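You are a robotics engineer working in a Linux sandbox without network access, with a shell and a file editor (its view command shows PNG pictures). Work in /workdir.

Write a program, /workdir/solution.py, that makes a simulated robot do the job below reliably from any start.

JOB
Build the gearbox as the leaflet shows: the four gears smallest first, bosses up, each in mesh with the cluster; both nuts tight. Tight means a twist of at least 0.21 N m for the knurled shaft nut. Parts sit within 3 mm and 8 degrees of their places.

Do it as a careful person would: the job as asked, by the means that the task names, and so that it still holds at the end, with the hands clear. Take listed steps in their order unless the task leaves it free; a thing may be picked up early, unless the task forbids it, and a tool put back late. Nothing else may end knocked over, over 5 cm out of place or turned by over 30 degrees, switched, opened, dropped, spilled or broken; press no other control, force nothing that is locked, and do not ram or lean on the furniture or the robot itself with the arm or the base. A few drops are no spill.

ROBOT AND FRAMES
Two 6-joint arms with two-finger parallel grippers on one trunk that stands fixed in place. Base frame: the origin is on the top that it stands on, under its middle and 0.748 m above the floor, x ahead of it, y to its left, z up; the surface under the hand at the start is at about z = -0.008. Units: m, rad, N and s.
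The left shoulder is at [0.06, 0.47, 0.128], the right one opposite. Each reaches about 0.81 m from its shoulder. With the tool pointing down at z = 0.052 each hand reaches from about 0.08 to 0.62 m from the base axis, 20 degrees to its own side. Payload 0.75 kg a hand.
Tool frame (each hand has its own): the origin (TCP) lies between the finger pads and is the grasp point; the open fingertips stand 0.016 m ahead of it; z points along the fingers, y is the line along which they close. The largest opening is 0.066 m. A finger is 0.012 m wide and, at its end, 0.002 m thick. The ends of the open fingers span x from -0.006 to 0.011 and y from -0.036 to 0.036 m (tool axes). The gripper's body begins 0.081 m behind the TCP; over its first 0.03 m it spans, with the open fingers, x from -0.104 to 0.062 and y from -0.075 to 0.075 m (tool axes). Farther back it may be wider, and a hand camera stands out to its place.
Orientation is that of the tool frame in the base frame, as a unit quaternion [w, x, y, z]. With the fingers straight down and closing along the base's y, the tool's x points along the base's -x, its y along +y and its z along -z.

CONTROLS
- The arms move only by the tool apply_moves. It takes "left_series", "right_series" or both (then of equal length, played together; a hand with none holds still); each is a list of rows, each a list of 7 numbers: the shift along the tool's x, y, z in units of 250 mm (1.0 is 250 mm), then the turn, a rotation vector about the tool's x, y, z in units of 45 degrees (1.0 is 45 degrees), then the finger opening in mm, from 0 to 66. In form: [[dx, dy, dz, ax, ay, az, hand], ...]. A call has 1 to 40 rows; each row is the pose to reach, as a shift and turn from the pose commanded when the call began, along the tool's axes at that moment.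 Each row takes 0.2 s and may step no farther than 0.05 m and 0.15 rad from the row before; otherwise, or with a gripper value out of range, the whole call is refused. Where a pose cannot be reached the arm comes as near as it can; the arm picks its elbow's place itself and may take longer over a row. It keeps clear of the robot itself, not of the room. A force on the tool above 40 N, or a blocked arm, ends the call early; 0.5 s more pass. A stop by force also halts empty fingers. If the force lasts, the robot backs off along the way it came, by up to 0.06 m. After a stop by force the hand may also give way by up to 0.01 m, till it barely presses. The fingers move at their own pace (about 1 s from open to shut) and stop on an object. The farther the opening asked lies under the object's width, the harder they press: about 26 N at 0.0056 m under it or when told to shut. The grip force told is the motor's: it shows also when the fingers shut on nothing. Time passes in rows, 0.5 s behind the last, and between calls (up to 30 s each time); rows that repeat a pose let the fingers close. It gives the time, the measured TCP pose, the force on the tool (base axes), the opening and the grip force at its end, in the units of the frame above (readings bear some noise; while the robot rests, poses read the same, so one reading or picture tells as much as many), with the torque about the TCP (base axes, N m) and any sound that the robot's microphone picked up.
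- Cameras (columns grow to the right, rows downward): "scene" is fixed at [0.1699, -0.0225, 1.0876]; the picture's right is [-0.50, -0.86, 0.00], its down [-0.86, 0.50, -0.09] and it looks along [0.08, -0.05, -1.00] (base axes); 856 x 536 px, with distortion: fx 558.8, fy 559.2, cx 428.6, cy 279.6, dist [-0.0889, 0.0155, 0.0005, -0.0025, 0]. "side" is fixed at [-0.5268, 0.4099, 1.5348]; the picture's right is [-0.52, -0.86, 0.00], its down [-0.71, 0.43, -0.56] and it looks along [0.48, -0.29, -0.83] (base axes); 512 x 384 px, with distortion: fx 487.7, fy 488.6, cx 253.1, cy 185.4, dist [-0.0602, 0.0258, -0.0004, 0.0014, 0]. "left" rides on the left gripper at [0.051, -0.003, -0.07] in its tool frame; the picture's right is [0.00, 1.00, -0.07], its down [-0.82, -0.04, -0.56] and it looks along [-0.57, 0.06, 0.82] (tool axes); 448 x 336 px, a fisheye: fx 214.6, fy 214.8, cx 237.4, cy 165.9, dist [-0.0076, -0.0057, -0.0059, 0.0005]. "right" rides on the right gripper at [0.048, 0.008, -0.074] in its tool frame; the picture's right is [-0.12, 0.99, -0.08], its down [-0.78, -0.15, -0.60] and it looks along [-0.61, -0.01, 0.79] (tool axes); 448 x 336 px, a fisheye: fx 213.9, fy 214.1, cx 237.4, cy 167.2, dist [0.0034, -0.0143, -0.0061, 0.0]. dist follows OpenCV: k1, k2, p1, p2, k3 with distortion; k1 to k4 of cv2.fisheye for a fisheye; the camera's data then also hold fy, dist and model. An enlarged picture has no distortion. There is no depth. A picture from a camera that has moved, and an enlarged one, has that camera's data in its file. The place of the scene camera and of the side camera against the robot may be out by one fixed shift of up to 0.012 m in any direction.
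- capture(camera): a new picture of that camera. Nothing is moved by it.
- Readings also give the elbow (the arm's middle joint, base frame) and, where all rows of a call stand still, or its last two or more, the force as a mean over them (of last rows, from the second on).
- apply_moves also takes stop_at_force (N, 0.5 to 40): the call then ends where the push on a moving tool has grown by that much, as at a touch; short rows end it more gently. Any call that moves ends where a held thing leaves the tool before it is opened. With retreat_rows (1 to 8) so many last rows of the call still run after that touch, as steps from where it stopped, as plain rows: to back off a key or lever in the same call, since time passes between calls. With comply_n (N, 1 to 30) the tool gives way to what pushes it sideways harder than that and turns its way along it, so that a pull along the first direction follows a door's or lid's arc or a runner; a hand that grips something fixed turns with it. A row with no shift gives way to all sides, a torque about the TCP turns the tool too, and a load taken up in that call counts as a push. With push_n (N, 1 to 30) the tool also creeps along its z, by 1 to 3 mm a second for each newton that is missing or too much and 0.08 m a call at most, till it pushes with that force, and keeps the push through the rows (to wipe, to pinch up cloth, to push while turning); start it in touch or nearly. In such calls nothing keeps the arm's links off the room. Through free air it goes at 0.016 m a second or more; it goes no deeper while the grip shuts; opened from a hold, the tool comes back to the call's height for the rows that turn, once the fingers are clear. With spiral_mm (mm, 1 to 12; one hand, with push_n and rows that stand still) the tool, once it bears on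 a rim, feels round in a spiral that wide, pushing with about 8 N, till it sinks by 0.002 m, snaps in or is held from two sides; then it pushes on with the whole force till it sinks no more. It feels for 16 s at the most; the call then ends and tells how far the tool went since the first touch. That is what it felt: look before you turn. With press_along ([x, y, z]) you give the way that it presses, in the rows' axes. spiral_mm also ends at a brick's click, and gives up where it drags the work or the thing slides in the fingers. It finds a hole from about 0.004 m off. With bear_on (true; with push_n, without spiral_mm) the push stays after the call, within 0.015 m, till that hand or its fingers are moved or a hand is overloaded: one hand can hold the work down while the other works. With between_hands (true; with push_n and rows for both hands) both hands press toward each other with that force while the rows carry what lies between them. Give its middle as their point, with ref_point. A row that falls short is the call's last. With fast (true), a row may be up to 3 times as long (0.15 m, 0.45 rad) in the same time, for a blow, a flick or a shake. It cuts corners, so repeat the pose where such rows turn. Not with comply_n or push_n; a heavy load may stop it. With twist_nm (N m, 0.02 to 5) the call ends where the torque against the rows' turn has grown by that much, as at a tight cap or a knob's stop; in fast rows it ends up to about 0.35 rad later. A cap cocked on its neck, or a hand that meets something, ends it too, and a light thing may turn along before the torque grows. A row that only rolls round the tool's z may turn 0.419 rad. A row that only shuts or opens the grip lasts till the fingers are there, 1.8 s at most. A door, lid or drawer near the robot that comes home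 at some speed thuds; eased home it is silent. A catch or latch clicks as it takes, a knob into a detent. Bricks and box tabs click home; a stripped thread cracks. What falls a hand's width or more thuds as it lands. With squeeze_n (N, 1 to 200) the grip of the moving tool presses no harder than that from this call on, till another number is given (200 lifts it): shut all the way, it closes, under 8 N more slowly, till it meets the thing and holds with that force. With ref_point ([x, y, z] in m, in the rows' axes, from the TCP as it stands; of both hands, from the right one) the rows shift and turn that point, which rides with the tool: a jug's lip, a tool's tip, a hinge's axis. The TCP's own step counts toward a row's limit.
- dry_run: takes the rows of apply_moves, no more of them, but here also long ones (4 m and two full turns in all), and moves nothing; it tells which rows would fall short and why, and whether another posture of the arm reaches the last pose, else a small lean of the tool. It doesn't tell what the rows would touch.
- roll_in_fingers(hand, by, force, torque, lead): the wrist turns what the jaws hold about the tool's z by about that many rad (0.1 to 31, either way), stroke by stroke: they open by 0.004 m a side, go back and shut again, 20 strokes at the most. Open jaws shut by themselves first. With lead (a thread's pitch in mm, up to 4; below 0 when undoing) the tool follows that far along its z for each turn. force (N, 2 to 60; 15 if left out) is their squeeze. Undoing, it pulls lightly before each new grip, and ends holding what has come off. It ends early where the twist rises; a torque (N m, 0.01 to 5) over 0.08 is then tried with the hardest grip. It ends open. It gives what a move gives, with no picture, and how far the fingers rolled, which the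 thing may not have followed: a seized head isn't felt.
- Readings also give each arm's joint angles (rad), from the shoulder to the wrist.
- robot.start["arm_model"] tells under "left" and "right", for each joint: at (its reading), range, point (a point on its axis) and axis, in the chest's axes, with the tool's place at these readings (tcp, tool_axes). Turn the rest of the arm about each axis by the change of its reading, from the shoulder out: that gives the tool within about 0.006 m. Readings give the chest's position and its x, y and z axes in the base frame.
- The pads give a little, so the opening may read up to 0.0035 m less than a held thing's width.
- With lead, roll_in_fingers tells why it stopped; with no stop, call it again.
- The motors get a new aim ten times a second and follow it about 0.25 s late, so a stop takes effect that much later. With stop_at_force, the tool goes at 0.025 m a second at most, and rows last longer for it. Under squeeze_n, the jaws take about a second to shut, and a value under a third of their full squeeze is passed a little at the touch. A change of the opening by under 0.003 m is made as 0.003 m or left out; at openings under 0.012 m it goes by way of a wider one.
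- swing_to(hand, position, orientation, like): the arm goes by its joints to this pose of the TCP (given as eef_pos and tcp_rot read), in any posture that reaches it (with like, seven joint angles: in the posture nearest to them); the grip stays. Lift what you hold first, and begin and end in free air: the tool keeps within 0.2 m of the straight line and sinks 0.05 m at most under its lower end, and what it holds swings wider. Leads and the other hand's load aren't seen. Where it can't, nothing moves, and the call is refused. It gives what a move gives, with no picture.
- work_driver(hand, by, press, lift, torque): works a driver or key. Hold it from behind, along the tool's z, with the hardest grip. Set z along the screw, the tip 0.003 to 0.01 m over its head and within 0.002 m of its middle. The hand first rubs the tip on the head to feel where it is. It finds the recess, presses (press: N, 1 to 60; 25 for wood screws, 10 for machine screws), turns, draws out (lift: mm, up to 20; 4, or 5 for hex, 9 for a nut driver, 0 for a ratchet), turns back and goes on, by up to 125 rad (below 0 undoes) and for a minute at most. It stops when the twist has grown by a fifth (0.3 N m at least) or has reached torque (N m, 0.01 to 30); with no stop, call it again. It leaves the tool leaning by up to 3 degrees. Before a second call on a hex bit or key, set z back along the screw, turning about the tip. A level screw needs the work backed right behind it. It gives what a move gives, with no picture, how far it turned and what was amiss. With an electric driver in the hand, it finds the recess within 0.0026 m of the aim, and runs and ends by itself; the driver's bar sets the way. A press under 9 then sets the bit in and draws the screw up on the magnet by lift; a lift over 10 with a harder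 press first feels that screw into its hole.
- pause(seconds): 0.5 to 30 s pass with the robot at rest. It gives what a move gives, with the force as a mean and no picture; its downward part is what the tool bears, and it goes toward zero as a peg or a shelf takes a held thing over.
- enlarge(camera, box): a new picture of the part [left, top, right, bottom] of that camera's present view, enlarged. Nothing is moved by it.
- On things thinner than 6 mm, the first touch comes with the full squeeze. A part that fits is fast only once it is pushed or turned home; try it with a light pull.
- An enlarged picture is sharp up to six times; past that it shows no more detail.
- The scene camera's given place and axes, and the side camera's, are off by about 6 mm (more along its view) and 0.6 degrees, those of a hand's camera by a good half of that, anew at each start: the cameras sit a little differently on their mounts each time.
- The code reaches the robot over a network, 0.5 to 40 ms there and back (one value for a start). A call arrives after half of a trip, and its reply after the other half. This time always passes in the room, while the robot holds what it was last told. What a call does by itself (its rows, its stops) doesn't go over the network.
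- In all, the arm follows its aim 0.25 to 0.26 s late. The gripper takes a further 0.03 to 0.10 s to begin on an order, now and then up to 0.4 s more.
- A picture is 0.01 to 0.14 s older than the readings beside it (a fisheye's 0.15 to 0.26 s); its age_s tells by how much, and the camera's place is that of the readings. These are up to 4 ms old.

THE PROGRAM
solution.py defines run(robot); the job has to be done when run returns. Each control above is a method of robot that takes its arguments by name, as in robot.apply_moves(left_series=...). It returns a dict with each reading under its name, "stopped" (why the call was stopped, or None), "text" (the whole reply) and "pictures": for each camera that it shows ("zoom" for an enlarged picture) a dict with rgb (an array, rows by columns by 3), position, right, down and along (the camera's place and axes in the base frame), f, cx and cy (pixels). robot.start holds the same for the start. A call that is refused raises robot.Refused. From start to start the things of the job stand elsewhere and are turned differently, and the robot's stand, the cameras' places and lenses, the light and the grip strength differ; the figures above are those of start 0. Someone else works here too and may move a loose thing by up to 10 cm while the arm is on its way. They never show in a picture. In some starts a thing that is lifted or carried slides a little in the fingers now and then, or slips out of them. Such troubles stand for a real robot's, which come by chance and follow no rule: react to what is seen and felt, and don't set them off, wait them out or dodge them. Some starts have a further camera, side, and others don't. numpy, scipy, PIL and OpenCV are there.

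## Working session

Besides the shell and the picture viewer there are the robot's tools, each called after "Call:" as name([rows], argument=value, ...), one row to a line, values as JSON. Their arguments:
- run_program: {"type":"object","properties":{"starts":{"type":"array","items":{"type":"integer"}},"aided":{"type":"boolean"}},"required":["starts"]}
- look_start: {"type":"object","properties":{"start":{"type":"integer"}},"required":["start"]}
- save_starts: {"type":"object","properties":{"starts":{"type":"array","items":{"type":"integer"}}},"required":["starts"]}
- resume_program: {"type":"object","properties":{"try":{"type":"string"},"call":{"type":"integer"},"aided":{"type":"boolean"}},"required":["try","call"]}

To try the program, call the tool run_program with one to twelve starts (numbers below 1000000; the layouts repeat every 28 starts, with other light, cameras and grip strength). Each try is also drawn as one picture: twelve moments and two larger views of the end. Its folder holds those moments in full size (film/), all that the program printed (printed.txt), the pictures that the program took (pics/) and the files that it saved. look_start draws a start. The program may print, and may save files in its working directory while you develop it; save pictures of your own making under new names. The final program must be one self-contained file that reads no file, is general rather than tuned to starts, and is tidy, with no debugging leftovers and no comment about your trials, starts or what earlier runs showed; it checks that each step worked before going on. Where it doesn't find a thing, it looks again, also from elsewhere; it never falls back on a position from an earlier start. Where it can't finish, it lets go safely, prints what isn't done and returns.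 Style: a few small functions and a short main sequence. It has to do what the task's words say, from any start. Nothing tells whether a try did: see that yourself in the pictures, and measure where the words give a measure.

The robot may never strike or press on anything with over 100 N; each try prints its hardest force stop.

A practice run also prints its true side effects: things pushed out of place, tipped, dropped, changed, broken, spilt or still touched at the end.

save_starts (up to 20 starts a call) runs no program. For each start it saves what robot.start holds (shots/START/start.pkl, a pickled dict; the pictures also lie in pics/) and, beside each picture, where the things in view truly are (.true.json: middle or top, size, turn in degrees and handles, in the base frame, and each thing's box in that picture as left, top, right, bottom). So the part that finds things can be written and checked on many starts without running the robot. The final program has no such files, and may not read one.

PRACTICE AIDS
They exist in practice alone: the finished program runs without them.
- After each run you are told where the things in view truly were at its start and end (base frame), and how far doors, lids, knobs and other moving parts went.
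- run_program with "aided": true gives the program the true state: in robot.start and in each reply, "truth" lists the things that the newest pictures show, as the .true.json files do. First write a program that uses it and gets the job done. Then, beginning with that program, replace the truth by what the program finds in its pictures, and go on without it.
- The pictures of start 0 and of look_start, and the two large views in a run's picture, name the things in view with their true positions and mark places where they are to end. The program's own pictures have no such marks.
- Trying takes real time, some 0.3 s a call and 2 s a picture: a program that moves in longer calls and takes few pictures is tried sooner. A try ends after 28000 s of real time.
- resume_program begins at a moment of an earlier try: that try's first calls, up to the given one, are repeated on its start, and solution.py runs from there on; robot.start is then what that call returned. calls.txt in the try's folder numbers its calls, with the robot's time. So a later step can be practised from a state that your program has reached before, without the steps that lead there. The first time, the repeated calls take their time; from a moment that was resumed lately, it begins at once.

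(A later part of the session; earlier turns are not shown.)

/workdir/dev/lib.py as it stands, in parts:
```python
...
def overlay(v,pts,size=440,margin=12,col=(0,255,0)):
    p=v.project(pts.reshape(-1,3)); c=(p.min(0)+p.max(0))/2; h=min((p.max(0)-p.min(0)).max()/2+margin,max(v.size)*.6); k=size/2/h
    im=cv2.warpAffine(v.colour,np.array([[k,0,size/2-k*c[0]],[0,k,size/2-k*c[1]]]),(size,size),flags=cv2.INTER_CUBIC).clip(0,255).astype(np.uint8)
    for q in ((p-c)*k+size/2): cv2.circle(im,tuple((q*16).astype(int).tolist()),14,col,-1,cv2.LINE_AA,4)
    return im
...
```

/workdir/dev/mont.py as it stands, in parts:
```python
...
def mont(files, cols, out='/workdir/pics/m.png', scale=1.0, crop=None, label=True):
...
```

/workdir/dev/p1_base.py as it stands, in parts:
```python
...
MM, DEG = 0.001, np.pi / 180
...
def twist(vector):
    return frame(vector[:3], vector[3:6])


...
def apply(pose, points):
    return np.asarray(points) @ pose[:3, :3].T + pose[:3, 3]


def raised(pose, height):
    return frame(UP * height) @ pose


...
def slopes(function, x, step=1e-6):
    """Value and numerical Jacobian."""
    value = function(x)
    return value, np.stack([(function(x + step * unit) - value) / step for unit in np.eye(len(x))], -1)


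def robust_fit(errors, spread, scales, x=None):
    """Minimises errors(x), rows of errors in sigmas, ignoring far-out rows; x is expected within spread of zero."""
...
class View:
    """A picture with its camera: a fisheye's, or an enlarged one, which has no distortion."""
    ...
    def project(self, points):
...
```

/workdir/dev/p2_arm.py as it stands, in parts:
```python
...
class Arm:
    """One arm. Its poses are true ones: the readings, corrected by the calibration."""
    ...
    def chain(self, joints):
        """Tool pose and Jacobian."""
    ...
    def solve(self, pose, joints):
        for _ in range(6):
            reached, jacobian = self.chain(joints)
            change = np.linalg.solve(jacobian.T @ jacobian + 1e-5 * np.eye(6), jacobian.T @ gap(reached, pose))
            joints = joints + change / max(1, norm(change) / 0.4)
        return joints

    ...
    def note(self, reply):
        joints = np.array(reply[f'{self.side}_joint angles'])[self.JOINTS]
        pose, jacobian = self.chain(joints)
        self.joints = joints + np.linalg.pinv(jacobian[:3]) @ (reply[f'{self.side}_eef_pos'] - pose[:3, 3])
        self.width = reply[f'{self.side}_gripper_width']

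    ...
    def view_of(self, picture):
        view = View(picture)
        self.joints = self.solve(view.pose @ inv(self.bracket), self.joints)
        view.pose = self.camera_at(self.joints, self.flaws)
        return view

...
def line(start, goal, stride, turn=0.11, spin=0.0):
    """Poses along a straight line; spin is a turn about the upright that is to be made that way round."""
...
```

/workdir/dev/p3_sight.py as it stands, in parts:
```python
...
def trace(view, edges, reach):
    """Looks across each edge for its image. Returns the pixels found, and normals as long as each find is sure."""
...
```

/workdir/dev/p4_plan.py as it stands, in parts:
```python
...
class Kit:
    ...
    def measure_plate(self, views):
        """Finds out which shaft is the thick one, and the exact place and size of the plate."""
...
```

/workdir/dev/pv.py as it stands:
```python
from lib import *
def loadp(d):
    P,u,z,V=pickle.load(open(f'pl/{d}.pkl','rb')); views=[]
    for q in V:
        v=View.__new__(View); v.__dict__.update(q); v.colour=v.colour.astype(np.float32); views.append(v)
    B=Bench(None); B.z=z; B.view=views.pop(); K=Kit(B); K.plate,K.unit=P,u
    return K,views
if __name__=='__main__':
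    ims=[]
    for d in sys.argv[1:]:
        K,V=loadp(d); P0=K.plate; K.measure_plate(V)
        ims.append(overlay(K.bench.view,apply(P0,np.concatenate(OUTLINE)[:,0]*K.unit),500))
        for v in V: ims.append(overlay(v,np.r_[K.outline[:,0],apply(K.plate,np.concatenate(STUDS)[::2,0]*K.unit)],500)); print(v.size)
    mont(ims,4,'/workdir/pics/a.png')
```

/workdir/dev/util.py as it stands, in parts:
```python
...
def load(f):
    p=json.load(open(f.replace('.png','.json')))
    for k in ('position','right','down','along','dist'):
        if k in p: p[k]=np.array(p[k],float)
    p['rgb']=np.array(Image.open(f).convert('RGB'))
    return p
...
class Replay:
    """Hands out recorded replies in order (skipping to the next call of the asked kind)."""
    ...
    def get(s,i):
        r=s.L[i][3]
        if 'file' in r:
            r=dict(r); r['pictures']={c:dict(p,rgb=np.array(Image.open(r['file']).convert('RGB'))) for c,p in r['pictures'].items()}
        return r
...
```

```bash
cd /workdir/dev && cat >> lib.py <<'E'
def unpickle(f):
    L=[]; f=open(f,'rb')
    while True:
        try: L.append(pickle.load(f))
        except Exception: return L
def shots(d,name):
    """(call, view, checkpoint) of the overlay pictures of that name."""
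    R=Replay('/workdir/runs/'+d); S=unpickle(f'/workdir/runs/{d}/state.pkl')
    for n,nm,pose in unpickle(f'/workdir/runs/{d}/views.pkl'):
        if nm==name:
            v=View(next(iter(R.get(n)['pictures'].values()))); v.pose=pose
            yield n,v,[s for s in S if s[0]<n][-1]
E
cat > pm2.py <<'E'
from pv import *
from scipy.optimize import least_squares
def model(p):
    L,W,cx,bx,by,top,r,br,bz,bc=p
    def box(a,b,z):
        c=np.array([[a,b],[-a,b],[-a,-b],[a,-b],[a,b]])+[cx,0]; t=np.linspace(.02,.98,61)[:,None]
        return np.concatenate([np.stack([np.c_[(c[i]+(c[i+1]-c[i])*t),np.full(61,z)][s] for s in (np.s_[:-1],np.s_[1:])],1) for i in range(4)])
    def circ(z,r,m):
        a=np.linspace(0,2*np.pi,41); q=np.c_[np.cos(a)*r+m[0],np.sin(a)*r+m[1],np.full(41,z)]; return np.stack([q[:-1],q[1:]],1)
    return np.concatenate([box(L,W,8)]+[circ(bz,br,(bc+i*bx,j*by)) for i in(-1,1) for j in (-1,1)]+[circ(top,r,(s*30,0)) for s in(-1,1)])
p=np.array([120,69,-1.6,106.5,56.3,137,4,8.3,10.5,-1.6]); D=[]
for d in sorted(os.listdir('pl')):
    K,V=loadp(d[:-4]); import lib; lib.log=lambda *a:0; K.measure_plate(V)
    dz=K.plate[2,3]-K.bench.z; u=(K.unit+dz/136)*.993; G=raised(K.plate,-dz)
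    if d.startswith('018'):
        E={n-1 for n,_,_ in shots(d[:-4],'seat')}
        V+=[v for n,v,s in shots(d[:-4],'plate') if n in E][:2 if '56' in d or '64' in d else 1]
    for v in V: D.append([d,v,G,u,np.zeros(6)])
for it,reach in enumerate((6,5,4,3,2,2,1.5,1.5,1.2,1.2)):
    A=np.eye(len(p))/9; b=np.zeros(len(p)); rms=[]
    for e in D:
        d,v,G,u,x=e; px,n=trace(v,apply(G@twist(x),model(p)*u),reach)
        f=lambda y:((v.project(apply(G@twist(y[:6]),model(y[6:]).mean(1)*u))-px)*n).sum(1)[:,None]/.5
        x=e[4]=robust_fit(lambda x:f(np.r_[x,p]),np.r_[[4*MM]*3,[1*DEG]*3],(reach,reach*.7),x)
        r,J=slopes(f,np.r_[x,p]); w=1/(1+r**2/reach**2); r=(r*w)[:,0]; J=J[:,0]*w
        Q=np.linalg.qr(J[:,:6])[0]; Jp=J[:,6:]-Q@(Q.T@J[:,6:]); A+=Jp.T@Jp; b+=Jp.T@r; rms.append(np.median(abs(r[abs(r)>0])))
    if it>2: p=p-np.linalg.solve(A,b); print(p,np.mean(rms))
for e,r in zip(D,rms): print(e[0],e[1].lens is not None,f'{e[3]*1e3:.3f} {r:.2f}',e[4][:3]*1e3,e[4][3:]/DEG,'top',(apply(twist(e[4]),[0,0,.13])-[0,0,.13])*1e3)
mont([overlay(v,apply(G@twist(x),model(p)[::2,0]*u),660) for d,v,G,u,x in D if v.lens is not None],3,'/workdir/pics/a.png')
E
python pm2.py
```

```text
[120.17  69.36  -2.18 106.86  56.43 137.1    4.07   8.35  10.72  -2.  ] 0.5050374915495196
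[120.11  69.41  -2.21 106.91  56.46 137.     4.06   8.36  10.71  -2.05] 0.4186998648706454
[120.17  69.47  -2.34 106.96  56.49 137.08   4.06   8.37  10.74  -2.12] 0.40478035616618346
[120.17  69.47  -2.36 106.97  56.51 137.01   4.04   8.38  10.69  -2.13] 0.3678848047804846
[120.14  69.45  -2.41 106.95  56.5  136.91   4.04   8.39  10.63  -2.15] 0.3480934920890594
[120.06  69.39  -2.41 106.89  56.48 136.76   4.03   8.39  10.57  -2.14] 0.325937232169978
[120.    69.35  -2.43 106.84  56.46 136.63   4.03   8.39  10.51  -2.15] 0.3248392489643256
011_start0.pkl False 0.991 0.30 [ 0.74 -1.25  1.62] [-0.69  0.04 -0.04] top [0.83 0.33 1.61]
011_start0.pkl False 0.991 0.32 [ 0.55 -0.77  0.72] [-0.37 -0.27 -0.  ] top [-0.06  0.07  0.71]
011_start0.pkl False 0.991 0.29 [1.13 0.95 0.53] [ 0.43 -0.67  0.05] top [-0.39 -0.03  0.52]
011_start2.pkl False 0.923 0.33 [ 0.64 -0.66  1.44] [-0.4  -0.06 -0.09] top [0.5  0.24 1.44]
011_start2.pkl False 0.923 0.22 [0.23 0.27 1.18] [ 0.02 -0.18 -0.07] top [-0.17  0.21  1.18]
011_start2.pkl False 0.923 0.32 [-0.47  0.75  1.23] [ 0.35 -0.27 -0.09] top [-1.09 -0.05  1.22]
011_start3.pkl False 0.926 0.38 [-0.05 -0.61  1.86] [-0.68 -0.13 -0.07] top [-0.33  0.93  1.85]
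011_start3.pkl False 0.926 0.36 [ 0.05 -0.28  1.32] [-0.17 -0.14 -0.06] top [-0.27  0.11  1.32]
011_start3.pkl False 0.926 0.37 [-0.81  0.07  1.16] [ 0.3  -0.14 -0.08] top [-1.13 -0.6   1.16]
018_start56.pkl False 0.994 0.35 [ 0.22 -1.67  0.38] [-0.56  0.16 -0.02] top [ 0.6  -0.4   0.37]
018_start56.pkl False 0.994 0.35 [ 1.4  -0.5  -0.37] [-0.24 -0.26  0.  ] top [ 0.82  0.04 -0.37]
018_start56.pkl False 0.994 0.36 [ 1.19  0.98 -0.9 ] [ 0.18 -0.52 -0.03] top [ 0.    0.56 -0.91]
018_start56.pkl True 0.994 0.28 [-0.82 -1.26 -0.83] [-0.19  0.19  0.01] top [-0.39 -0.84 -0.83]
018_start56.pkl True 0.994 0.31 [ 1.26 -0.72 -1.21] [-0.02 -0.39 -0.06] top [ 0.38 -0.66 -1.22]
018_start60.pkl False 0.961 0.27 [-0.83  0.3   0.64] [0.19 0.26 0.06] top [-0.23 -0.12  0.63]
018_start60.pkl False 0.961 0.30 [ 0.03 -1.25  0.82] [-0.41  0.22  0.14] top [ 0.53 -0.31  0.82]
018_start60.pkl False 0.961 0.34 [ 0.94 -0.71  1.26] [-0.77 -0.05  0.09] top [0.81 1.04 1.25]
018_start60.pkl True 0.961 0.27 [-0.98 -0.82  0.22] [-0.59  0.63  0.17] top [0.45 0.52 0.2 ]
018_start63.pkl False 0.956 0.44 [ 0.77 -0.89  1.41] [-0.69 -0.25  0.04] top [0.2  0.67 1.4 ]
018_start63.pkl False 0.956 0.30 [ 1.09 -0.46  0.52] [-0.29 -0.58 -0.16] top [-0.23  0.21  0.52]
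018_start63.pkl False 0.956 0.35 [0.79 1.01 0.52] [ 0.5  -0.67  0.02] top [-0.72 -0.12  0.51]
018_start63.pkl True 0.956 0.35 [-0.74 -1.16 -0.7 ] [-0.33  0.81  0.1 ] top [ 1.1  -0.42 -0.71]
018_start64.pkl False 0.963 0.36 [ 0.64 -0.48  0.7 ] [-0.14 -0.06 -0.04] top [ 0.49 -0.16  0.7 ]
018_start64.pkl False 0.963 0.30 [ 0.56 -0.5  -0.04] [-0.19 -0.19 -0.03] top [ 0.11 -0.07 -0.04]
018_start64.pkl False 0.963 0.35 [-0.16  0.72  0.57] [ 0.24 -0.26 -0.15] top [-0.75  0.18  0.56]
018_start64.pkl True 0.963 0.29 [-0.95 -0.64  0.04] [-0.34  0.59 -0.03] top [0.38 0.14 0.03]
018_start64.pkl True 0.963 0.31 [ 0.28 -1.14  0.14] [-0.48 -0.19  0.13] top [-0.16 -0.05  0.13]
```

```bash
cd /workdir/dev && python - <<'E'
import re
s=open('pm2.py').read()
s=s.replace("[1*DEG]*3","[.1*DEG]*3").replace("if n in E][:2 if '56' in d or '64' in d else 1]","if n in E or n<80][:3 if '56' in d or '64' in d else 2]")
s=s.replace("*n).sum(1)[:,None]/.5","*n).sum(1)[:,None]/2").replace("(reach,reach*.7)","(reach/4,reach*.7/4)").replace("r**2/reach**2","16*r**2/reach**2")
s=s.replace("        Q=np.linalg","        pr=1/np.r_[[4*MM]*3,[.1*DEG]*3]; J=np.r_[J,np.c_[np.diag(pr),np.zeros((6,len(p)))]]; r=np.r_[r,pr*x]\n        Q=np.linalg")
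s=s.replace("for d,v,G,u,x in D if v.lens is not None]","for d,v,G,u,x in D if v.lens is not None and '63' in d]+['/workdir/runs/018_start63/ov/0075_plate.jpg']")
open('pm3.py','w').write(s)
E
python pm3.py
```

```text
[119.47  68.91  -1.94 106.25  56.08 135.25   4.07   8.33  10.36  -1.78] 0.15620765528908875
[119.32  68.87  -2.06 106.23  56.08 134.66   4.11   8.35  10.1   -1.84] 0.12011060178233406
[119.27  68.88  -2.12 106.25  56.09 134.47   4.13   8.36   9.99  -1.87] 0.11426033366782228
[119.34  68.91  -2.17 106.33  56.15 134.55   4.11   8.38   9.93  -1.9 ] 0.10310866597017522
[119.34  68.91  -2.21 106.37  56.17 134.54   4.09   8.38   9.88  -1.93] 0.10209343953158846
[119.42  68.94  -2.23 106.44  56.22 134.63   4.08   8.39   9.88  -1.95] 0.09296057360341886
[119.45  68.96  -2.24 106.47  56.24 134.67   4.08   8.39   9.87  -1.95] 0.09299556487359022
011_start0.pkl False 0.991 0.10 [-0.07 -0.86  1.64] [-0.02  0.01 -0.02] top [-0.05 -0.81  1.64]
011_start0.pkl False 0.991 0.10 [ 0.27 -0.35  1.95] [-0.04  0.01 -0.01] top [ 0.3  -0.26  1.95]
011_start0.pkl False 0.991 0.11 [0.37 0.39 1.54] [ 0.02  0.   -0.01] top [0.38 0.35 1.54]
011_start2.pkl False 0.923 0.08 [ 0.51 -0.18  2.75] [ 0.   -0.01 -0.04] top [ 0.48 -0.18  2.75]
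011_start2.pkl False 0.923 0.07 [-0.02  0.39  2.85] [ 0.03  0.   -0.03] top [-0.01  0.31  2.85]
011_start2.pkl False 0.923 0.09 [-0.73  0.44  2.78] [ 0.04 -0.   -0.02] top [-0.74  0.35  2.78]
011_start3.pkl False 0.926 0.12 [-0.4  -0.09  2.44] [-0.02  0.   -0.02] top [-0.39 -0.05  2.44]
011_start3.pkl False 0.926 0.10 [-0.22 -0.1   2.79] [-0.02  0.01 -0.01] top [-0.2  -0.05  2.79]
011_start3.pkl False 0.926 0.10 [-0.97 -0.27  2.67] [ 0.02  0.   -0.01] top [-0.96 -0.31  2.67]
018_start56.pkl False 0.994 0.10 [ 0.04 -1.02  1.65] [-0.01  0.02  0.  ] top [ 0.08 -0.99  1.65]
018_start56.pkl False 0.994 0.08 [ 1.04 -0.16  1.4 ] [-0.01  0.01 -0.  ] top [ 1.07 -0.14  1.4 ]
018_start56.pkl False 0.994 0.09 [0.73 0.63 0.79] [-0.02 -0.04  0.01] top [0.64 0.68 0.79]
018_start56.pkl True 0.994 0.08 [-0.1  -1.52 -0.3 ] [0.   0.01 0.  ] top [-0.08 -1.52 -0.3 ]
018_start56.pkl True 0.994 0.08 [-0.32 -1.04  1.15] [-0.   -0.01  0.  ] top [-0.33 -1.03  1.15]
018_start56.pkl True 0.994 0.08 [ 0.44 -0.27  1.  ] [ 0.01 -0.   -0.01] top [ 0.43 -0.29  1.  ]
018_start60.pkl False 0.961 0.08 [-0.67 -0.01  2.33] [-0.01  0.01  0.01] top [-0.65  0.01  2.33]
018_start60.pkl False 0.961 0.09 [ 0.25 -0.83  2.31] [-0.03 -0.    0.02] top [ 0.24 -0.77  2.31]
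018_start60.pkl False 0.961 0.10 [0.69 0.03 2.2 ] [-0.01  0.01  0.02] top [0.72 0.04 2.2 ]
018_start60.pkl True 0.961 0.09 [ 0.07 -0.25  0.91] [-0.01  0.   -0.  ] top [ 0.08 -0.24  0.91]
018_start60.pkl True 0.961 0.06 [-0.35 -0.34  2.55] [-0.01  0.    0.01] top [-0.34 -0.32  2.55]
018_start63.pkl False 0.956 0.12 [ 0.38 -0.58  2.08] [-0.02  0.   -0.01] top [ 0.38 -0.54  2.08]
018_start63.pkl False 0.956 0.11 [ 0.49 -0.2   2.01] [-0.02 -0.03 -0.01] top [ 0.42 -0.14  2.01]
018_start63.pkl False 0.956 0.11 [0.38 0.5  1.79] [ 0.01 -0.03  0.01] top [0.3  0.46 1.79]
018_start63.pkl True 0.956 0.10 [ 2.65 -0.12  1.74] [-0.   -0.   -0.01] top [ 2.65 -0.12  1.74]
018_start63.pkl True 0.956 0.09 [ 0.05 -0.86  1.51] [-0.    0.    0.01] top [ 0.06 -0.85  1.51]
018_start64.pkl False 0.963 0.11 [0.59 0.15 1.77] [-0.01 -0.   -0.01] top [0.58 0.17 1.77]
018_start64.pkl False 0.963 0.07 [ 0.13 -0.22  1.7 ] [-0.    0.01 -0.02] top [ 0.16 -0.22  1.7 ]
018_start64.pkl False 0.963 0.09 [-0.59  0.29  2.33] [-0.    0.01 -0.03] top [-0.58  0.3   2.33]
018_start64.pkl True 0.963 0.10 [ 0.13 -0.41  1.02] [ 0. -0. -0.] top [ 0.12 -0.41  1.02]
018_start64.pkl True 0.963 0.07 [-0.33 -0.41  2.13] [-0.    0.01 -0.  ] top [-0.32 -0.4   2.13]
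018_start64.pkl True 0.963 0.09 [-0.24 -0.35  2.07] [-0.02  0.01 -0.  ] top [-0.21 -0.31  2.07]
```

View /workdir/pics/a.png

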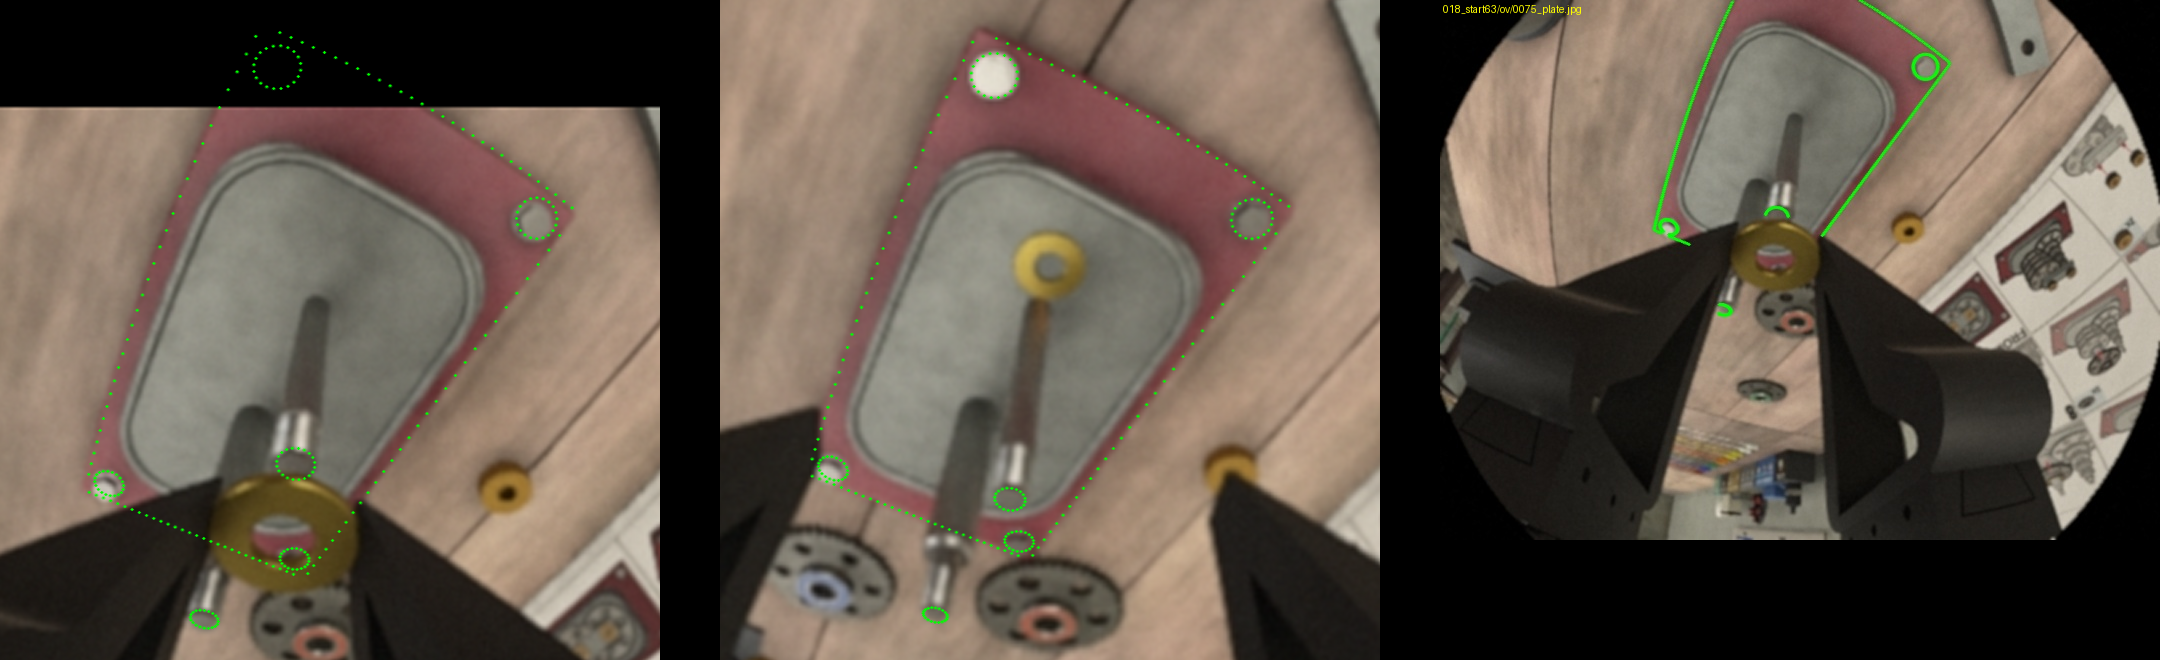

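```bash
cd /workdir/dev && cat > q1.py <<'E'
from lib import *
def armfor(d,side):
    R=Replay('/workdir/runs/'+d); S=unpickle(f'/workdir/runs/{d}/state.pkl'); a=Arm(R,side,None); a.flaws=S[0][5][side=='right']['flaws']; return R,a
if __name__=='__main__':
  d,side,i0,i1=sys.argv[1:5]; R,a=armfor(d,side); print(a.flaws[:12]/DEG,a.flaws[12:15]*1e3,a.flaws[15:]/DEG)
  for i in range(int(i0),int(i1)):
    r=R.get(i); n,nm,kw=R.L[i][:3]
    if nm=='apply_moves': a.note(r); ex=(len(kw[side+'_series']),r[side+'_force'],r['clock'])
    else:
        p=next(iter(r['pictures'].values())); a.view_of(p); ex={k:v for k,v in p.items() if 'age' in k}
    print(n,nm[:5],a.pose[:3,3]*1e3,np.round(a.joints*1e3).astype(int),ex)
E
python q1.py 018_start63 left 72 92
```

```text
[-0.31  0.36 -0.46  0.84  1.65  1.06  0.    0.48 -0.13  0.12 -0.46 -0.  ] [-1.14 -1.64 -5.68] [-0.06 -0.04 -0.04]
72 apply [217.32 279.01  84.88] [ 849 -356 2448   48  852 -356] (5, [2.2, -2.3, -10.9], 194.9)
73 apply [231.38 -36.81 155.03] [1250  522 1074  -14 1352  -21] (16, [1.1, -1.8, 6.2], 198.7)
74 enlar [231.38 -37.2  154.86] [1250  524 1071  -12 1354  -22] {'age_s': 0.263}
75 captu [231.12 -37.1  154.74] [1250  524 1072  -11 1354  -21] {'age_s': 0.233}
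76 apply [228.64 -34.8  135.76] [1253  522 1137  -11 1298  -17] (3, [8.4, -21.9, 3.5], 200.1)
77 apply [229.11 -34.85 148.22] [1254  513 1111  -16 1325  -17] (3, [1.2, -1.5, -8.0], 201.2)
78 apply [227.54 -35.27 144.91] [1256  512 1125  -14 1311  -16] (2, [7.5, -22.7, 3.4], 202.1)
79 apply [227.61 -35.06 150.41] [1254  506 1117  -10 1321  -14] (2, [1.6, -5.0, -5.9], 203.1)
80 apply [229.63 -34.28 145.08] [1252  506 1135  -16 1301  -16] (2, [3.3, -11.7, -0.9], 204.0)
81 apply [229.49 -33.84 153.8 ] [1252  505 1106  -16 1334  -16] (2, [-1.0, 4.8, -6.6], 204.9)
82 apply [228.23 -34.39 143.9 ] [1253  506 1139  -10 1298  -21] (3, [5.7, -15.2, 3.9], 206.1)
83 apply [229.61 -36.02 135.52] [1253  504 1171  -16 1252  -10] (5, [3.7, -8.9, 11.9], 207.6)
84 apply [229.09 -35.12 136.44] [1253  504 1169  -14 1260  -12] (17, [0.7, -5.2, 4.6], 211.6)
85 apply [229.43 -36.34 135.16] [1253  495 1190  -14 1228  -12] (5, [2.8, -6.6, 15.1], 213.1)
86 apply [229.49 -34.92 136.93] [1252  501 1172  -14 1257  -10] (23, [2.7, -9.5, 4.4], 218.2)
87 apply [229.24 -36.05 130.29] [1253  502 1193  -14 1227  -16] (5, [0.8, -0.2, 3.8], 219.8)
88 apply [230.42 -35.73 129.23] [1253  512 1180  -19 1242  -16] (31, [3.3, -6.2, -0.3], 226.6)
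89 apply [230.36 -35.65 129.16] [1254  500 1201  -21 1217  -14] (5, [3.0, -7.1, 19.6], 228.1)
90 apply [230.44 -35.73 129.21] [1254  509 1185  -21 1236  -14] (17, [-1.6, 3.7, -2.2], 232.1)
91 apply [230.37 -35.65 129.15] [1254  499 1203  -21 1215  -16] (5, [2.8, -7.7, 19.2], 233.6)
```

```bash
cd /workdir/dev && cat > q2.py <<'E'
from q1 import *
def lags(d,side):
    R,a=armfor(d,side); C=a.chain(a.joints)[0]; qc=a.joints; out=[]
    for n,nm,kw,r,_ in R.L[1:]:
        if nm!='apply_moves' or side+'_series' not in kw or 'refused' in r: continue
        q0,qc0=a.joints,qc; C=C@twist(np.array(kw[side+'_series'][-1][:6])*([.25]*3+[np.pi/4]*3)); a.note(r)
        if r['stopped'] or any('reach' in k for k in r): break
        qc=a.solve(C,a.joints); tau=a.chain(a.joints)[1].T@np.r_[r[side+'_force'],r[side+'_ft_torque']]
        out.append((n,qc-a.joints,tau,a.joints-q0,qc-qc0,a.joints,a.chain(a.joints)[1][2]))
    return out
if __name__=='__main__':
  d,side,i0,i1=sys.argv[1:5]
  for n,lag,tau,dq,dc,*_ in lags(d,side):
    if int(i0)<=n<int(i1): print(n,'lag',np.round(lag*1e3).astype(int),'tau',tau.round(1),'dq',np.round(dq*1e3).astype(int)[:3],'dc',np.round(dc*1e3).astype(int)[:3])
E
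python q2.py 018_start63 left 62 92
```

```text
64 lag [ -2  14   2  13   3 -18] tau [-0.3 -1.6 -1.8 -0.2  0.1 -0. ] dq [2207 -126  930] dc [2185 -113  946]
66 lag [-1  7  2  8  3 -6] tau [ 0.3 -0.5  0.7 -0.   0.5 -0.1] dq [-1  7  0] dc [0 0 0]
67 lag [ 0 11 10  3 -7  1] tau [ 0.5 -1.4 -1.7  0.2  0.  -0.1] dq [-12  77  46] dc [-11  81  53]
68 lag [  3 -16  -6   3   3   1] tau [-0.5  2.   0.7 -0.3 -0.7 -0. ] dq [  9 -14  -5] dc [ 12 -41 -20]
69 lag [ -4  13   6   9  -5 -10] tau [-0.  -1.5 -1.7 -0.1  0.1 -0.1] dq [ 1 14 12] dc [-6 43 23]
70 lag [ -5  13   7  13  -3 -16] tau [ 0.2 -1.5 -1.7 -0.   0.  -0.1] dq [-2 47 23] dc [-3 46 24]
71 lag [ -5  13   7  13  -3 -16] tau [ 0.1 -1.7 -1.7  0.1  0.1 -0. ] dq [0 0 0] dc [0 0 0]
72 lag [ -3 -12 -11   5   5  -4] tau [-0.1  2.3  1.9 -0.  -0.5  0.1] dq [  -2 -118  -80] dc [   0 -143  -99]
73 lag [-1  2  9 13 -7 -2] tau [-0.2 -2.9 -2.1 -0.2 -0.3 -0. ] dq [  401   878 -1374] dc [  403   892 -1354]
76 lag [  1 -34   7   7  -4   0] tau [-0.6 -1.4 -6.  -0.1 -4.4  0.1] dq [ 3  0 63] dc [  4 -36  61]
77 lag [  0 -40  -7   9   3   0] tau [-0.3  4.   2.  -0.  -0.4 -0. ] dq [  1  -9 -26] dc [  1 -15 -39]
78 lag [ -2 -43  14  14 -11   0] tau [ 0.  -1.1 -6.  -0.2 -4.5 -0. ] dq [ 3 -1 14] dc [ 0 -4 34]
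79 lag [ -6 -42  -4  11   1  -3] tau [ 0.   3.1  0.7  0.1 -1.   0. ] dq [-2 -6 -9] dc [ -6  -5 -27]
80 lag [ -4 -35   7   9  -2  -5] tau [ 0.3  0.5 -2.5  0.1 -2.5  0. ] dq [-2  0 18] dc [ 0  7 29]
81 lag [ -1 -31  -2  14  -4  -5] tau [-0.3  3.1  2.9 -0.1  0.9 -0. ] dq [  0   0 -29] dc [  4   3 -37]
82 lag [  1 -22   5  11  -5  -1] tau [-0.4 -1.5 -4.5 -0.3 -3.   0. ] dq [ 1  0 33] dc [ 3  9 39]
83 lag [  2   0  15   9 -10  -3] tau [-0.4 -5.9 -5.8 -0.1 -2.   0. ] dq [ 1 -1 32] dc [ 1 21 43]
84 lag [-2 -9  9 11 -7 -4] tau [ 0.5 -2.2 -2.5  0.1 -1.  -0. ] dq [ 0 -1 -3] dc [ -4 -10  -9]
85 lag [ 0 13 16 12 -9 -6] tau [-0.3 -7.7 -6.4 -0.1 -1.7  0. ] dq [ 0 -9 21] dc [ 2 14 28]
86 lag [  1 -12   7  10  -5  -4] tau [ 0.2 -2.1 -3.5 -0.1 -1.9 -0. ] dq [ -1   6 -18] dc [  0 -19 -27]
87 lag [ 2  6 11 12 -6 -2] tau [-0.4 -2.2 -1.5 -0.1 -0.4  0. ] dq [ 1  1 22] dc [ 2 19 26]
88 lag [  2 -21  11  15  -5   3] tau [-0.5  0.5 -1.2 -0.4 -1.  -0.1] dq [  0   9 -14] dc [  0 -17 -13]
89 lag [  2  12  21  19 -19   0] tau [-0.3 -9.9 -7.9 -0.5 -1.7 -0.1] dq [  1 -12  21] dc [ 0 22 31]
90 lag [ -1 -12  -3  18   2   0] tau [ 0.2  1.5  2.  -0.1  1.2 -0.1] dq [  0   9 -16] dc [ -3 -16 -41]
91 lag [  0  14  19  19 -17  -2] tau [-0.1 -9.8 -7.9 -0.4 -1.9 -0.1] dq [  0 -10  19] dc [ 1 16 41]
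```

```bash
cd /workdir/dev && cat > q3.py <<'E'
from q2 import *
from PIL import ImageDraw
W=Image.new('RGB',(1750,900),'white'); dr=ImageDraw.Draw(W)
for c,d in enumerate(['011_start0','011_start2','011_start3','018_start56','018_start60','018_start63','018_start64']):
  for side,col in (('left',0),('right',1)):
    L=lags(d,side)
    for r,j in enumerate((1,2,4)):
      x0,y0=c*250,r*300; sc=(3,6,6)[r]; dr.rectangle([x0,y0,x0+249,y0+299],outline='black'); dr.text((x0+3,y0+2),f'{d} j{j+1}',fill='black')
      for t in range(-50,30,10): dr.line([x0,y0+120-t*sc,x0+249,y0+120-t*sc],fill='black' if t==0 else (220,220,220)) if -180<t*sc<120 else 0
      for n,lag,tau,dq,dc,q,Jz in L:
        if abs(dq[j])<.003: continue
        x=x0+10+(abs(Jz[1])*380 if j==1 else abs(Jz[j])*500); y=y0+120-lag[j]*1e3*sc
        if y0<y<y0+300: (dr.ellipse if col else dr.rectangle)([x-2,y-2,x+2,y+2],fill=(('red','orange') if dq[j]>0 else ('blue','cyan'))[col])
W.save('/workdir/pics/a.png')
E
python q3.py
```

```text
(no output)
```

View /workdir/pics/a.png

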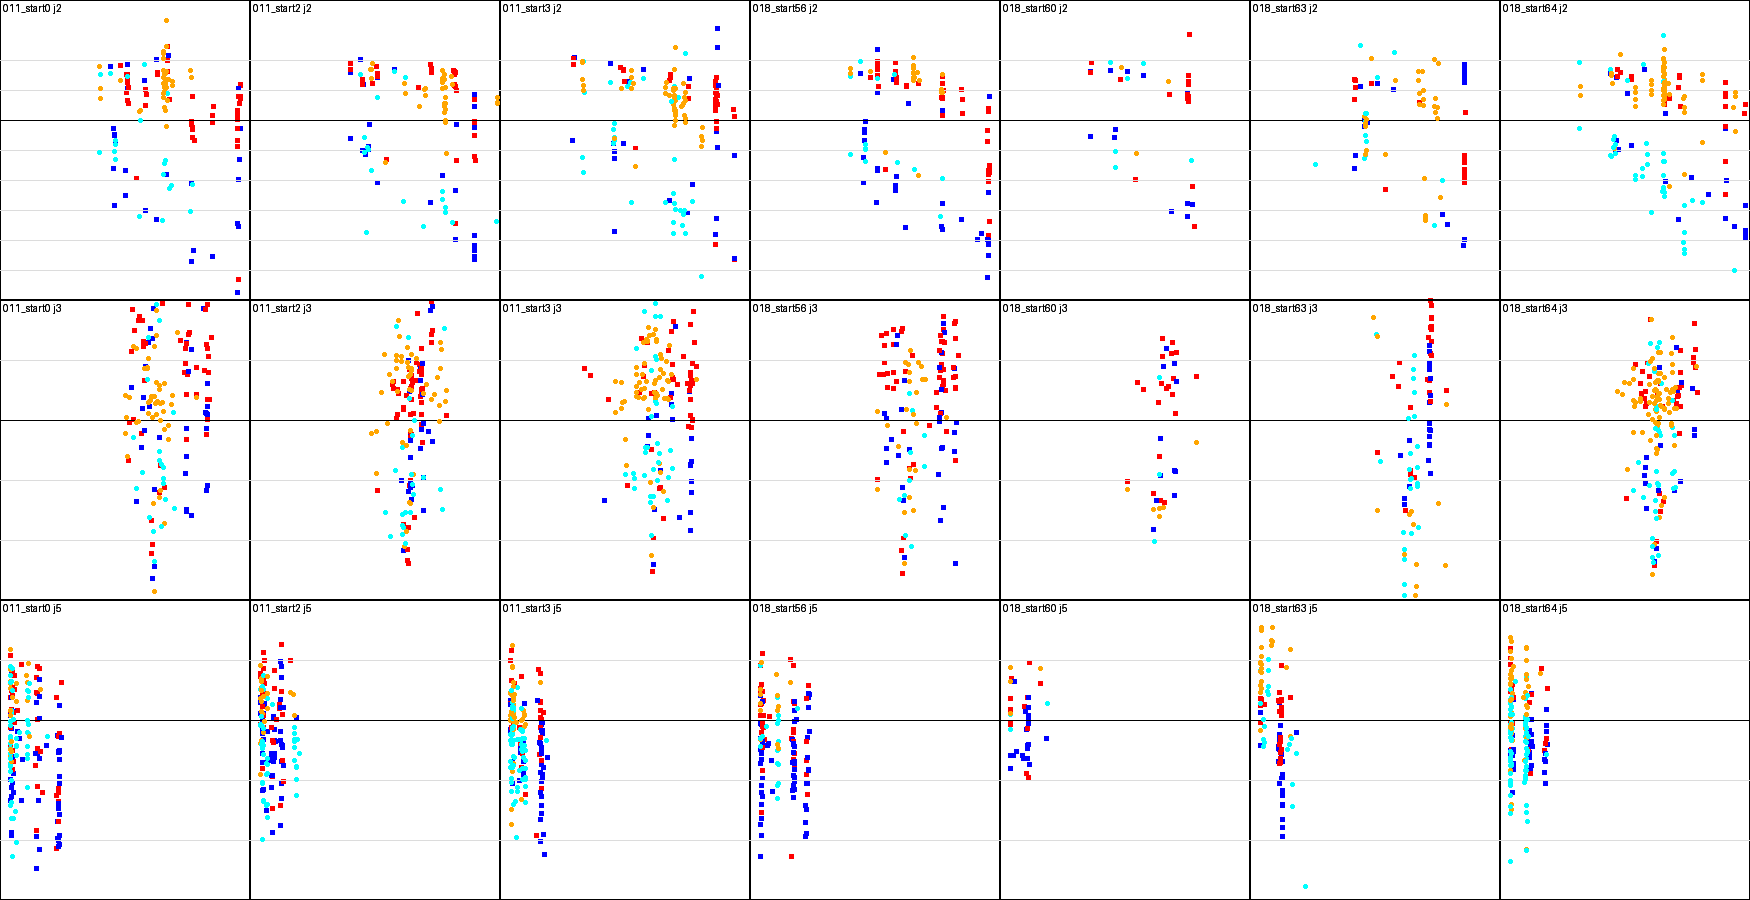

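```bash
cd /workdir/dev && cat > q4.py <<'E'
from q1 import *
def seqs(d,side):
    R,a=armfor(d,side); C=a.chain(a.joints-a.SAG)[0]; qc=a.joints-a.SAG; out=[]
    for n,nm,kw,r,_ in R.L[1:]:
        if nm!='apply_moves' or side+'_series' not in kw or 'refused' in r: continue
        q0=a.joints; Q=[qc]
        for row in kw[side+'_series']:
            P=C@twist(np.array(row[:6])*([.25]*3+[np.pi/4]*3)); Q.append(a.solve(P,Q[-1]))
        C,qc=P,Q[-1]; a.note(r); bad=bool(r['stopped'] or any('reach' in k for k in r))
        if bad: C,qc=a.chain(a.joints)[0],a.joints
        out.append(dict(n=n,Q=np.array(Q),Jz=np.array([a.chain(q)[1][2] for q in Q]),q0=q0,q1=a.joints,bad=bad,w=a.width if kw[side+'_series'][-1][6]==0 else 0,J=a.chain(a.joints)[1],z=a.pose[2,3]))
    return out
D={(d,s):seqs(d,s) for d in ['011_start0','011_start2','011_start3','018_start56','018_start60','018_start63','018_start64'] for s in('left','right')}
pickle.dump(D,open('seqs.pkl','wb'))
E
time python q4.py; cat > q5.py <<'E'
import pickle,numpy as np
from scipy.optimize import minimize
np.set_printoptions(precision=1,suppress=True,linewidth=200)
D=pickle.load(open('seqs.pkl','rb'))
def res(j,p,keys=D,info=None):
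    F0,F1,S1,Fw,Sw=p; out=[]
    for k in keys:
        s=0
        for c in D[k]:
            if c['bad']: s=0; continue
            heavy=(c['w']>.031 or 0<c['w']<.02)
            L=-c['Jz'][:,j]; F=F0+(F1+Fw*heavy)*abs(L); cen=c['Q'][:,j]*1e3+(S1+Sw*heavy)*L
            q=q00=cen[0]-s*F[0]; s0=s
            for ce,f in zip(cen[1:].tolist(),F[1:].tolist()): q=min(max(q,ce-f),ce+f)
            s=(cen[-1]-q)/F[-1]; dq=(c['q1'][j]-c['q0'][j])*1e3
            if abs(c['Q'][-1]-c['Q'][0]).max()>1e-4: out.append((dq-(q-q00),s-s0,heavy,len(F)))
    return np.array(out)
for j in range(6):
    free=[0,1,2,3,4] if j in(1,2) else [0]
    def full(x): p=np.zeros(5); p[free]=x; return p
    x0=[[4,35,60,5,10],[3,12,20,3,3]][j-1] if j in(1,2) else [3]
    r=minimize(lambda x:np.log1p((res(j,full(x))[:,0]/3)**2).sum(),x0,method='Nelder-Mead',options=dict(maxfev=250,xatol=.1,fatol=.1))
    e=res(j,full(r.x)); rev=abs(e[:,1])>1
    print(j+1,r.x,'abs err 50/90: rev',np.percentile(abs(e[rev,0]),[50,90]),'other',np.percentile(abs(e[~rev,0]),[50,90]))
    if j<3: print('   per arm friction error',np.array([np.median((lambda e:(-e[:,0]/e[:,1])[abs(e[:,1])>1.5])(res(j,full(r.x),[k])+1e-9)) for k in D]))
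E
time python q5.py
```

```text
1 [2.6] abs err 50/90: rev [1.5 7.4] other [0.9 4.5]
   per arm friction error [ 0.3  0.1  0.1  0.  -0.1  0.1 -0.1 -0.7 -1.1  0.1 -0.3 -0.8 -0.  -0.4]
2 [ 4.6 32.2 52.8  5.7  9.7] abs err 50/90: rev [ 3.8 18.8] other [ 2.1 13.6]
   per arm friction error [-1.6  0.4  0.3  4.5 -0.8  0.1 -0.4 -0.7 -0.  -2.8  0.3  1.8 -3.8 -0.7]
3 [ 8.5 -4.1 16.1  3.7 -3.1] abs err 50/90: rev [ 4.  15.1] other [ 3.2 12.7]
   per arm friction error [-0.7  0.5 -0.7  4.2  0.7 -0.9 -0.5 -0.7  0.8  2.6 -0.7  2.1  0.7 -0.3]
4 [2.] abs err 50/90: rev [2.3 9.1] other [1.7 6.8]
5 [3.6] abs err 50/90: rev [ 4.3 12.7] other [ 3.3 11.5]
6 [2.3] abs err 50/90: rev [ 3. 11.] other [2.9 8.8]
real	0m29.412s
user	0m28.737s
sys	0m0.452s

real	0m8.845s
user	0m8.876s
sys	0m0.043s
```

```bash
cd /workdir/runs && cut -c1-150 018_start64/log.txt | grep -v descend | grep -v ' sink.*] $' | grep -v 'spot\|  plate' | head -100; ls 018_start64/ov | tail -12 | tr '\n' ' '
```

```text
[ 55] calibration [ 1.8  1.1  1.   1.9  1.1  4.5  4.6 10.8  1.2  0.9  1.2  1.4  2.   3.9] [513, 502, 330, 428, 607, 364, 489, 282, 579, 509, 487, 782,
[ 55] calibration [ 1.3  0.9  0.9  1.3  0.9  1.6  4.1 11.   1.4  0.9  1.1  1.4  1.9  4. ] [510, 498, 340, 423, 609, 364, 521, 284, 573, 502, 505, 802,
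[ 55] calibration [1.4 0.9 1.1 1.4 1.  1.8 4.6 1.5 1.6 1.  0.9 1.5 2.1 3.9] [509, 514, 342, 425, 609, 361, 513, 429, 581, 492, 506, 801, 436, 509] -0.
[ 55] plate 0.65363157 [253.6 -84.7  -3.5] 90.23847353017305 0.0009699474251126873
[ 61] thickness 0.9369755 0.23779625
[ 61] plate [253.4 -84.   -3.6] [-0.2  0.7 -0.7 -0.   0.   0.1] 1.002740260100719
[ 61] ===== bronze washer 154.0
[ 61] plan bronze washer 9 (5 4) left [ 10.  -64.9 -69.8] None
[ 65]   inspect 0.71 [2.2 0. ] 
[ 68]   at grip [0.4 0.4 0.5]
[ 72]   held 0.60 w -1.6 [0.5 1.1 0.2] 
[ 76]   sink 81 [ 0.5 -0.8 93.5] caught
[ 77]   hop [ 0.5 -1.1 93.5]
[ 84]   hop [ 1.2 -1.3 29.7]
[ 89]   seat 0.49 [0.3 0.1 1.7] 
[ 89] ===== spacer collar 224.8
[ 89] plan spacer collar 8 (4 4) right [10.  10.8 61.5] None
[ 92]   inspect 0.63 [-2.1  2. ] 
[ 97]   at grip [-0.6 -0.7 -0.5]
[101]   held 0.59 w -1.2 [ 0.3  0.5 -0.6] 
[117]   seat 0.42 [ 0.  0. -0.] 
[117] ===== gear cluster 269.9
[117] plan gear cluster 1 (1 0) right [ 0. 67. 65.] None
[119]   inspect 0.80 [-0.5  0.4] 
[128]   at grip [-0.2 -0.3 -0.4]
[132]   held 0.67 w -1.0 [-0.1  0.6  2.6 -0.2 -0.1] 
[140]   sink 23 [-1.1  0.2 31.4] caught
[141]   sink 13 [-1.2  0.1 21.9] caught
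[142]   sink 4 [-1.5 -0.1 12.5] caught
[143]   sink -3 [-1.1  0.2  5.3] caught
[144]   hop [-1.  -0.   4.8]
[146]   hop [-0.9 -0.2  5. ]
[148]   hop [-1.2 -0.3  2.5]
[154]   seat 0.37 [-1.   0.5  1. ] 
[154] ===== smallest gear 327.8
[154] plan smallest gear 10 (5 4) right [10.   0.6 61.5] None
[156]   inspect 0.50 [-2.7  1.1] 
[159]   at grip [-1.   0.2 -0.6]
[163]   held 0.71 w -1.1 [ 0.3  0.5 -5.7] 
[176]   seat 0.48 [-0.5  0.3  1.8] 
[176] ===== small gear 358.9
[176] plan small gear 36 (2 1) left [  0.  -36.3 -52. ] [216. 103.]
[179]   inspect 0.47 [0.8 1.3] 
[188]   at grip [0.5 0.5 1.7]
[195] plan small gear 9 (5 4) right [10.  74.8 61.5] None
[198]   inspect 0.80 [-0.3  0.4] 
[203]   at grip [1.4 0.3 1.2]
[207]   held 0.73 w -0.7 [1.  0.5 1.7] 
[214]   sink -3 [-1.   0.4  5.8] caught
[215]   hop [-1.1  0.4  5.7]
[216]   sink -3 [-1.1  0.5  5.6] caught
[217]   hop [-1.1  0.3  0.7]
[222]   seat 0.46 [-0.3  0.2  0.8] 
[222] ===== large gear 441.7
[222] plan large gear 2 (2 0) right [ 0.  34.8 61.5] None
[224]   inspect 0.47 [-1.5  0.3] 
[227]   at grip [ 0.7 -1.3 -0.4]
[231]   held 0.73 w -0.7 [1.2 0.7 0.2] 
[239]   hop [-0.5  0.7  4.2]
[241]   hop [-0.   1.2 -0.5]
[246]   seat 0.45 [-0.3  0.2  0.8] 
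[246] ===== largest gear 474.2
[246] plan largest gear 2 (2 0) right [ 0.  44.8 61.5] None
[248]   inspect 0.55 [-1.3  0. ] 
[253]   at grip [0.6 0.8 0.9]
[257]   held 0.72 w -0.7 [1.5 0.4 1.9] 
[263]   hop [-0.4  0.3  4.6]
[265]   hop [-0.   0.9  0.4]
[270]   seat 0.60 [-0.3  0.2  0.7] 
[270] ===== black shim 505.5
[270] plan black shim 22 (8 14) left [ 20.  -55.5 -86.6] None
[273]   inspect 0.71 [ 2.2 -0.5] 
[276]   at grip [ 0.5  0.7 -0.7]
[280]   held 0.68 w -1.1 [ 1.1  1.1 -0.9] 
[291]   seat 0.47 [0. 0. 0.] 
[291]   bare 0.13543747
[291] ===== bridge 540.8
[291] plan bridge 38 (30 8) left [ 20.  213.7 270.3] None
[292]    .. apply_moves {'left hand out of reach, approached as far as the arm can': "row 19 (row 19: the arm would meet the robot's body; short by 0.
[293]   inspect 0.77 [ 0.8 -0.3] 
[295]    .. apply_moves {'left hand out of reach, approached as far as the arm can': "row 4 (row 4: the arm would meet the robot's body; short by 0.01
[296]    .. apply_moves {'left hand out of reach, approached as far as the arm can': "row 1 (row 1: the arm would meet the robot's body; short by 0.01
[297]    .. apply_moves {'left hand out of reach, approached as far as the arm can': "row 1 (row 1: the arm would meet the robot's body; short by 0.00
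[298]    .. apply_moves {'left hand out of reach, approached as far as the arm can': "row 1 (row 1: the arm would meet the robot's body; short by 0.01
[299]    .. apply_moves {'left hand out of reach, approached as far as the arm can': "row 1 (row 1: the arm would meet the robot's body; short by 0.00
[300]    .. apply_moves {'left hand out of reach, approached as far as the arm can': "row 1 (row 1: the arm would meet the robot's body; short by 0.01
[301]    .. apply_moves {'left hand out of reach, approached as far as the arm can': "row 1 (row 1: the arm would meet the robot's body; short by 0.00
[302]    .. apply_moves {'left hand out of reach, approached as far as the arm can': "row 1 (row 1: the arm would meet the robot's body; short by 0.01
[303]    .. apply_moves {'left hand out of reach, approached as far as the arm can': "row 1 (row 1: the arm would meet the robot's body; short by 0.00
[304]    .. apply_moves {'left hand out of reach, approached as far as the arm can': "row 1 (row 1: the arm would meet the robot's body; short by 0.00
[305]    .. apply_moves {'left hand out of reach, approached as far as the arm can': "row 1 (row 1: the arm would meet the robot's body; short by 0.01
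[306]    .. apply_moves {'left hand out of reach, approached as far as the arm can': "row 1 (row 1: the arm would meet the robot's body; short by 0.01
[307]    .. apply_moves {'left hand out of reach, approached as far as the arm can': "row 1 (row 1: the arm would meet the robot's body; short by 0.01
[308]    .. apply_moves {'left hand out of reach, approached as far as the arm can': "row 1 (row 1: the arm would meet the robot's body; short by 0.00
[309]    .. apply_moves {'left hand out of reach, approached as far as the arm can': "row 1 (row 1: the arm would meet the robot's body; short by 0.01
[310]    .. apply_moves {'left hand out of reach, approached as far as the arm can': "row 1 (row 1: the arm would meet the robot's body; short by 0.01
[311]    .. apply_moves {'left hand out of reach, approached as far as the arm can': "row 1 (row 1: the arm would meet the robot's body; short by 0.01
[312]    .. apply_moves {'left hand out of reach, approached as far as the arm can': "row 1 (row 1: the arm would meet the robot's body; short by 0.00
[312]   at grip [  0.6   0.4 -65.6]
[313] SETBACK it is not between the fingers [array([165. , 359.5,  80.6])]
0280_held.jpg 0281_plate.jpg 0290_plate.jpg 0291_seat.jpg 0293_inspect.jpg 0319_inspect.jpg 0345_inspect.jpg 0371_inspect.jpg 0397_inspect.jpg 0423_inspect.jpg 0449_inspect.jpg 0475_inspect.jpg 
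```

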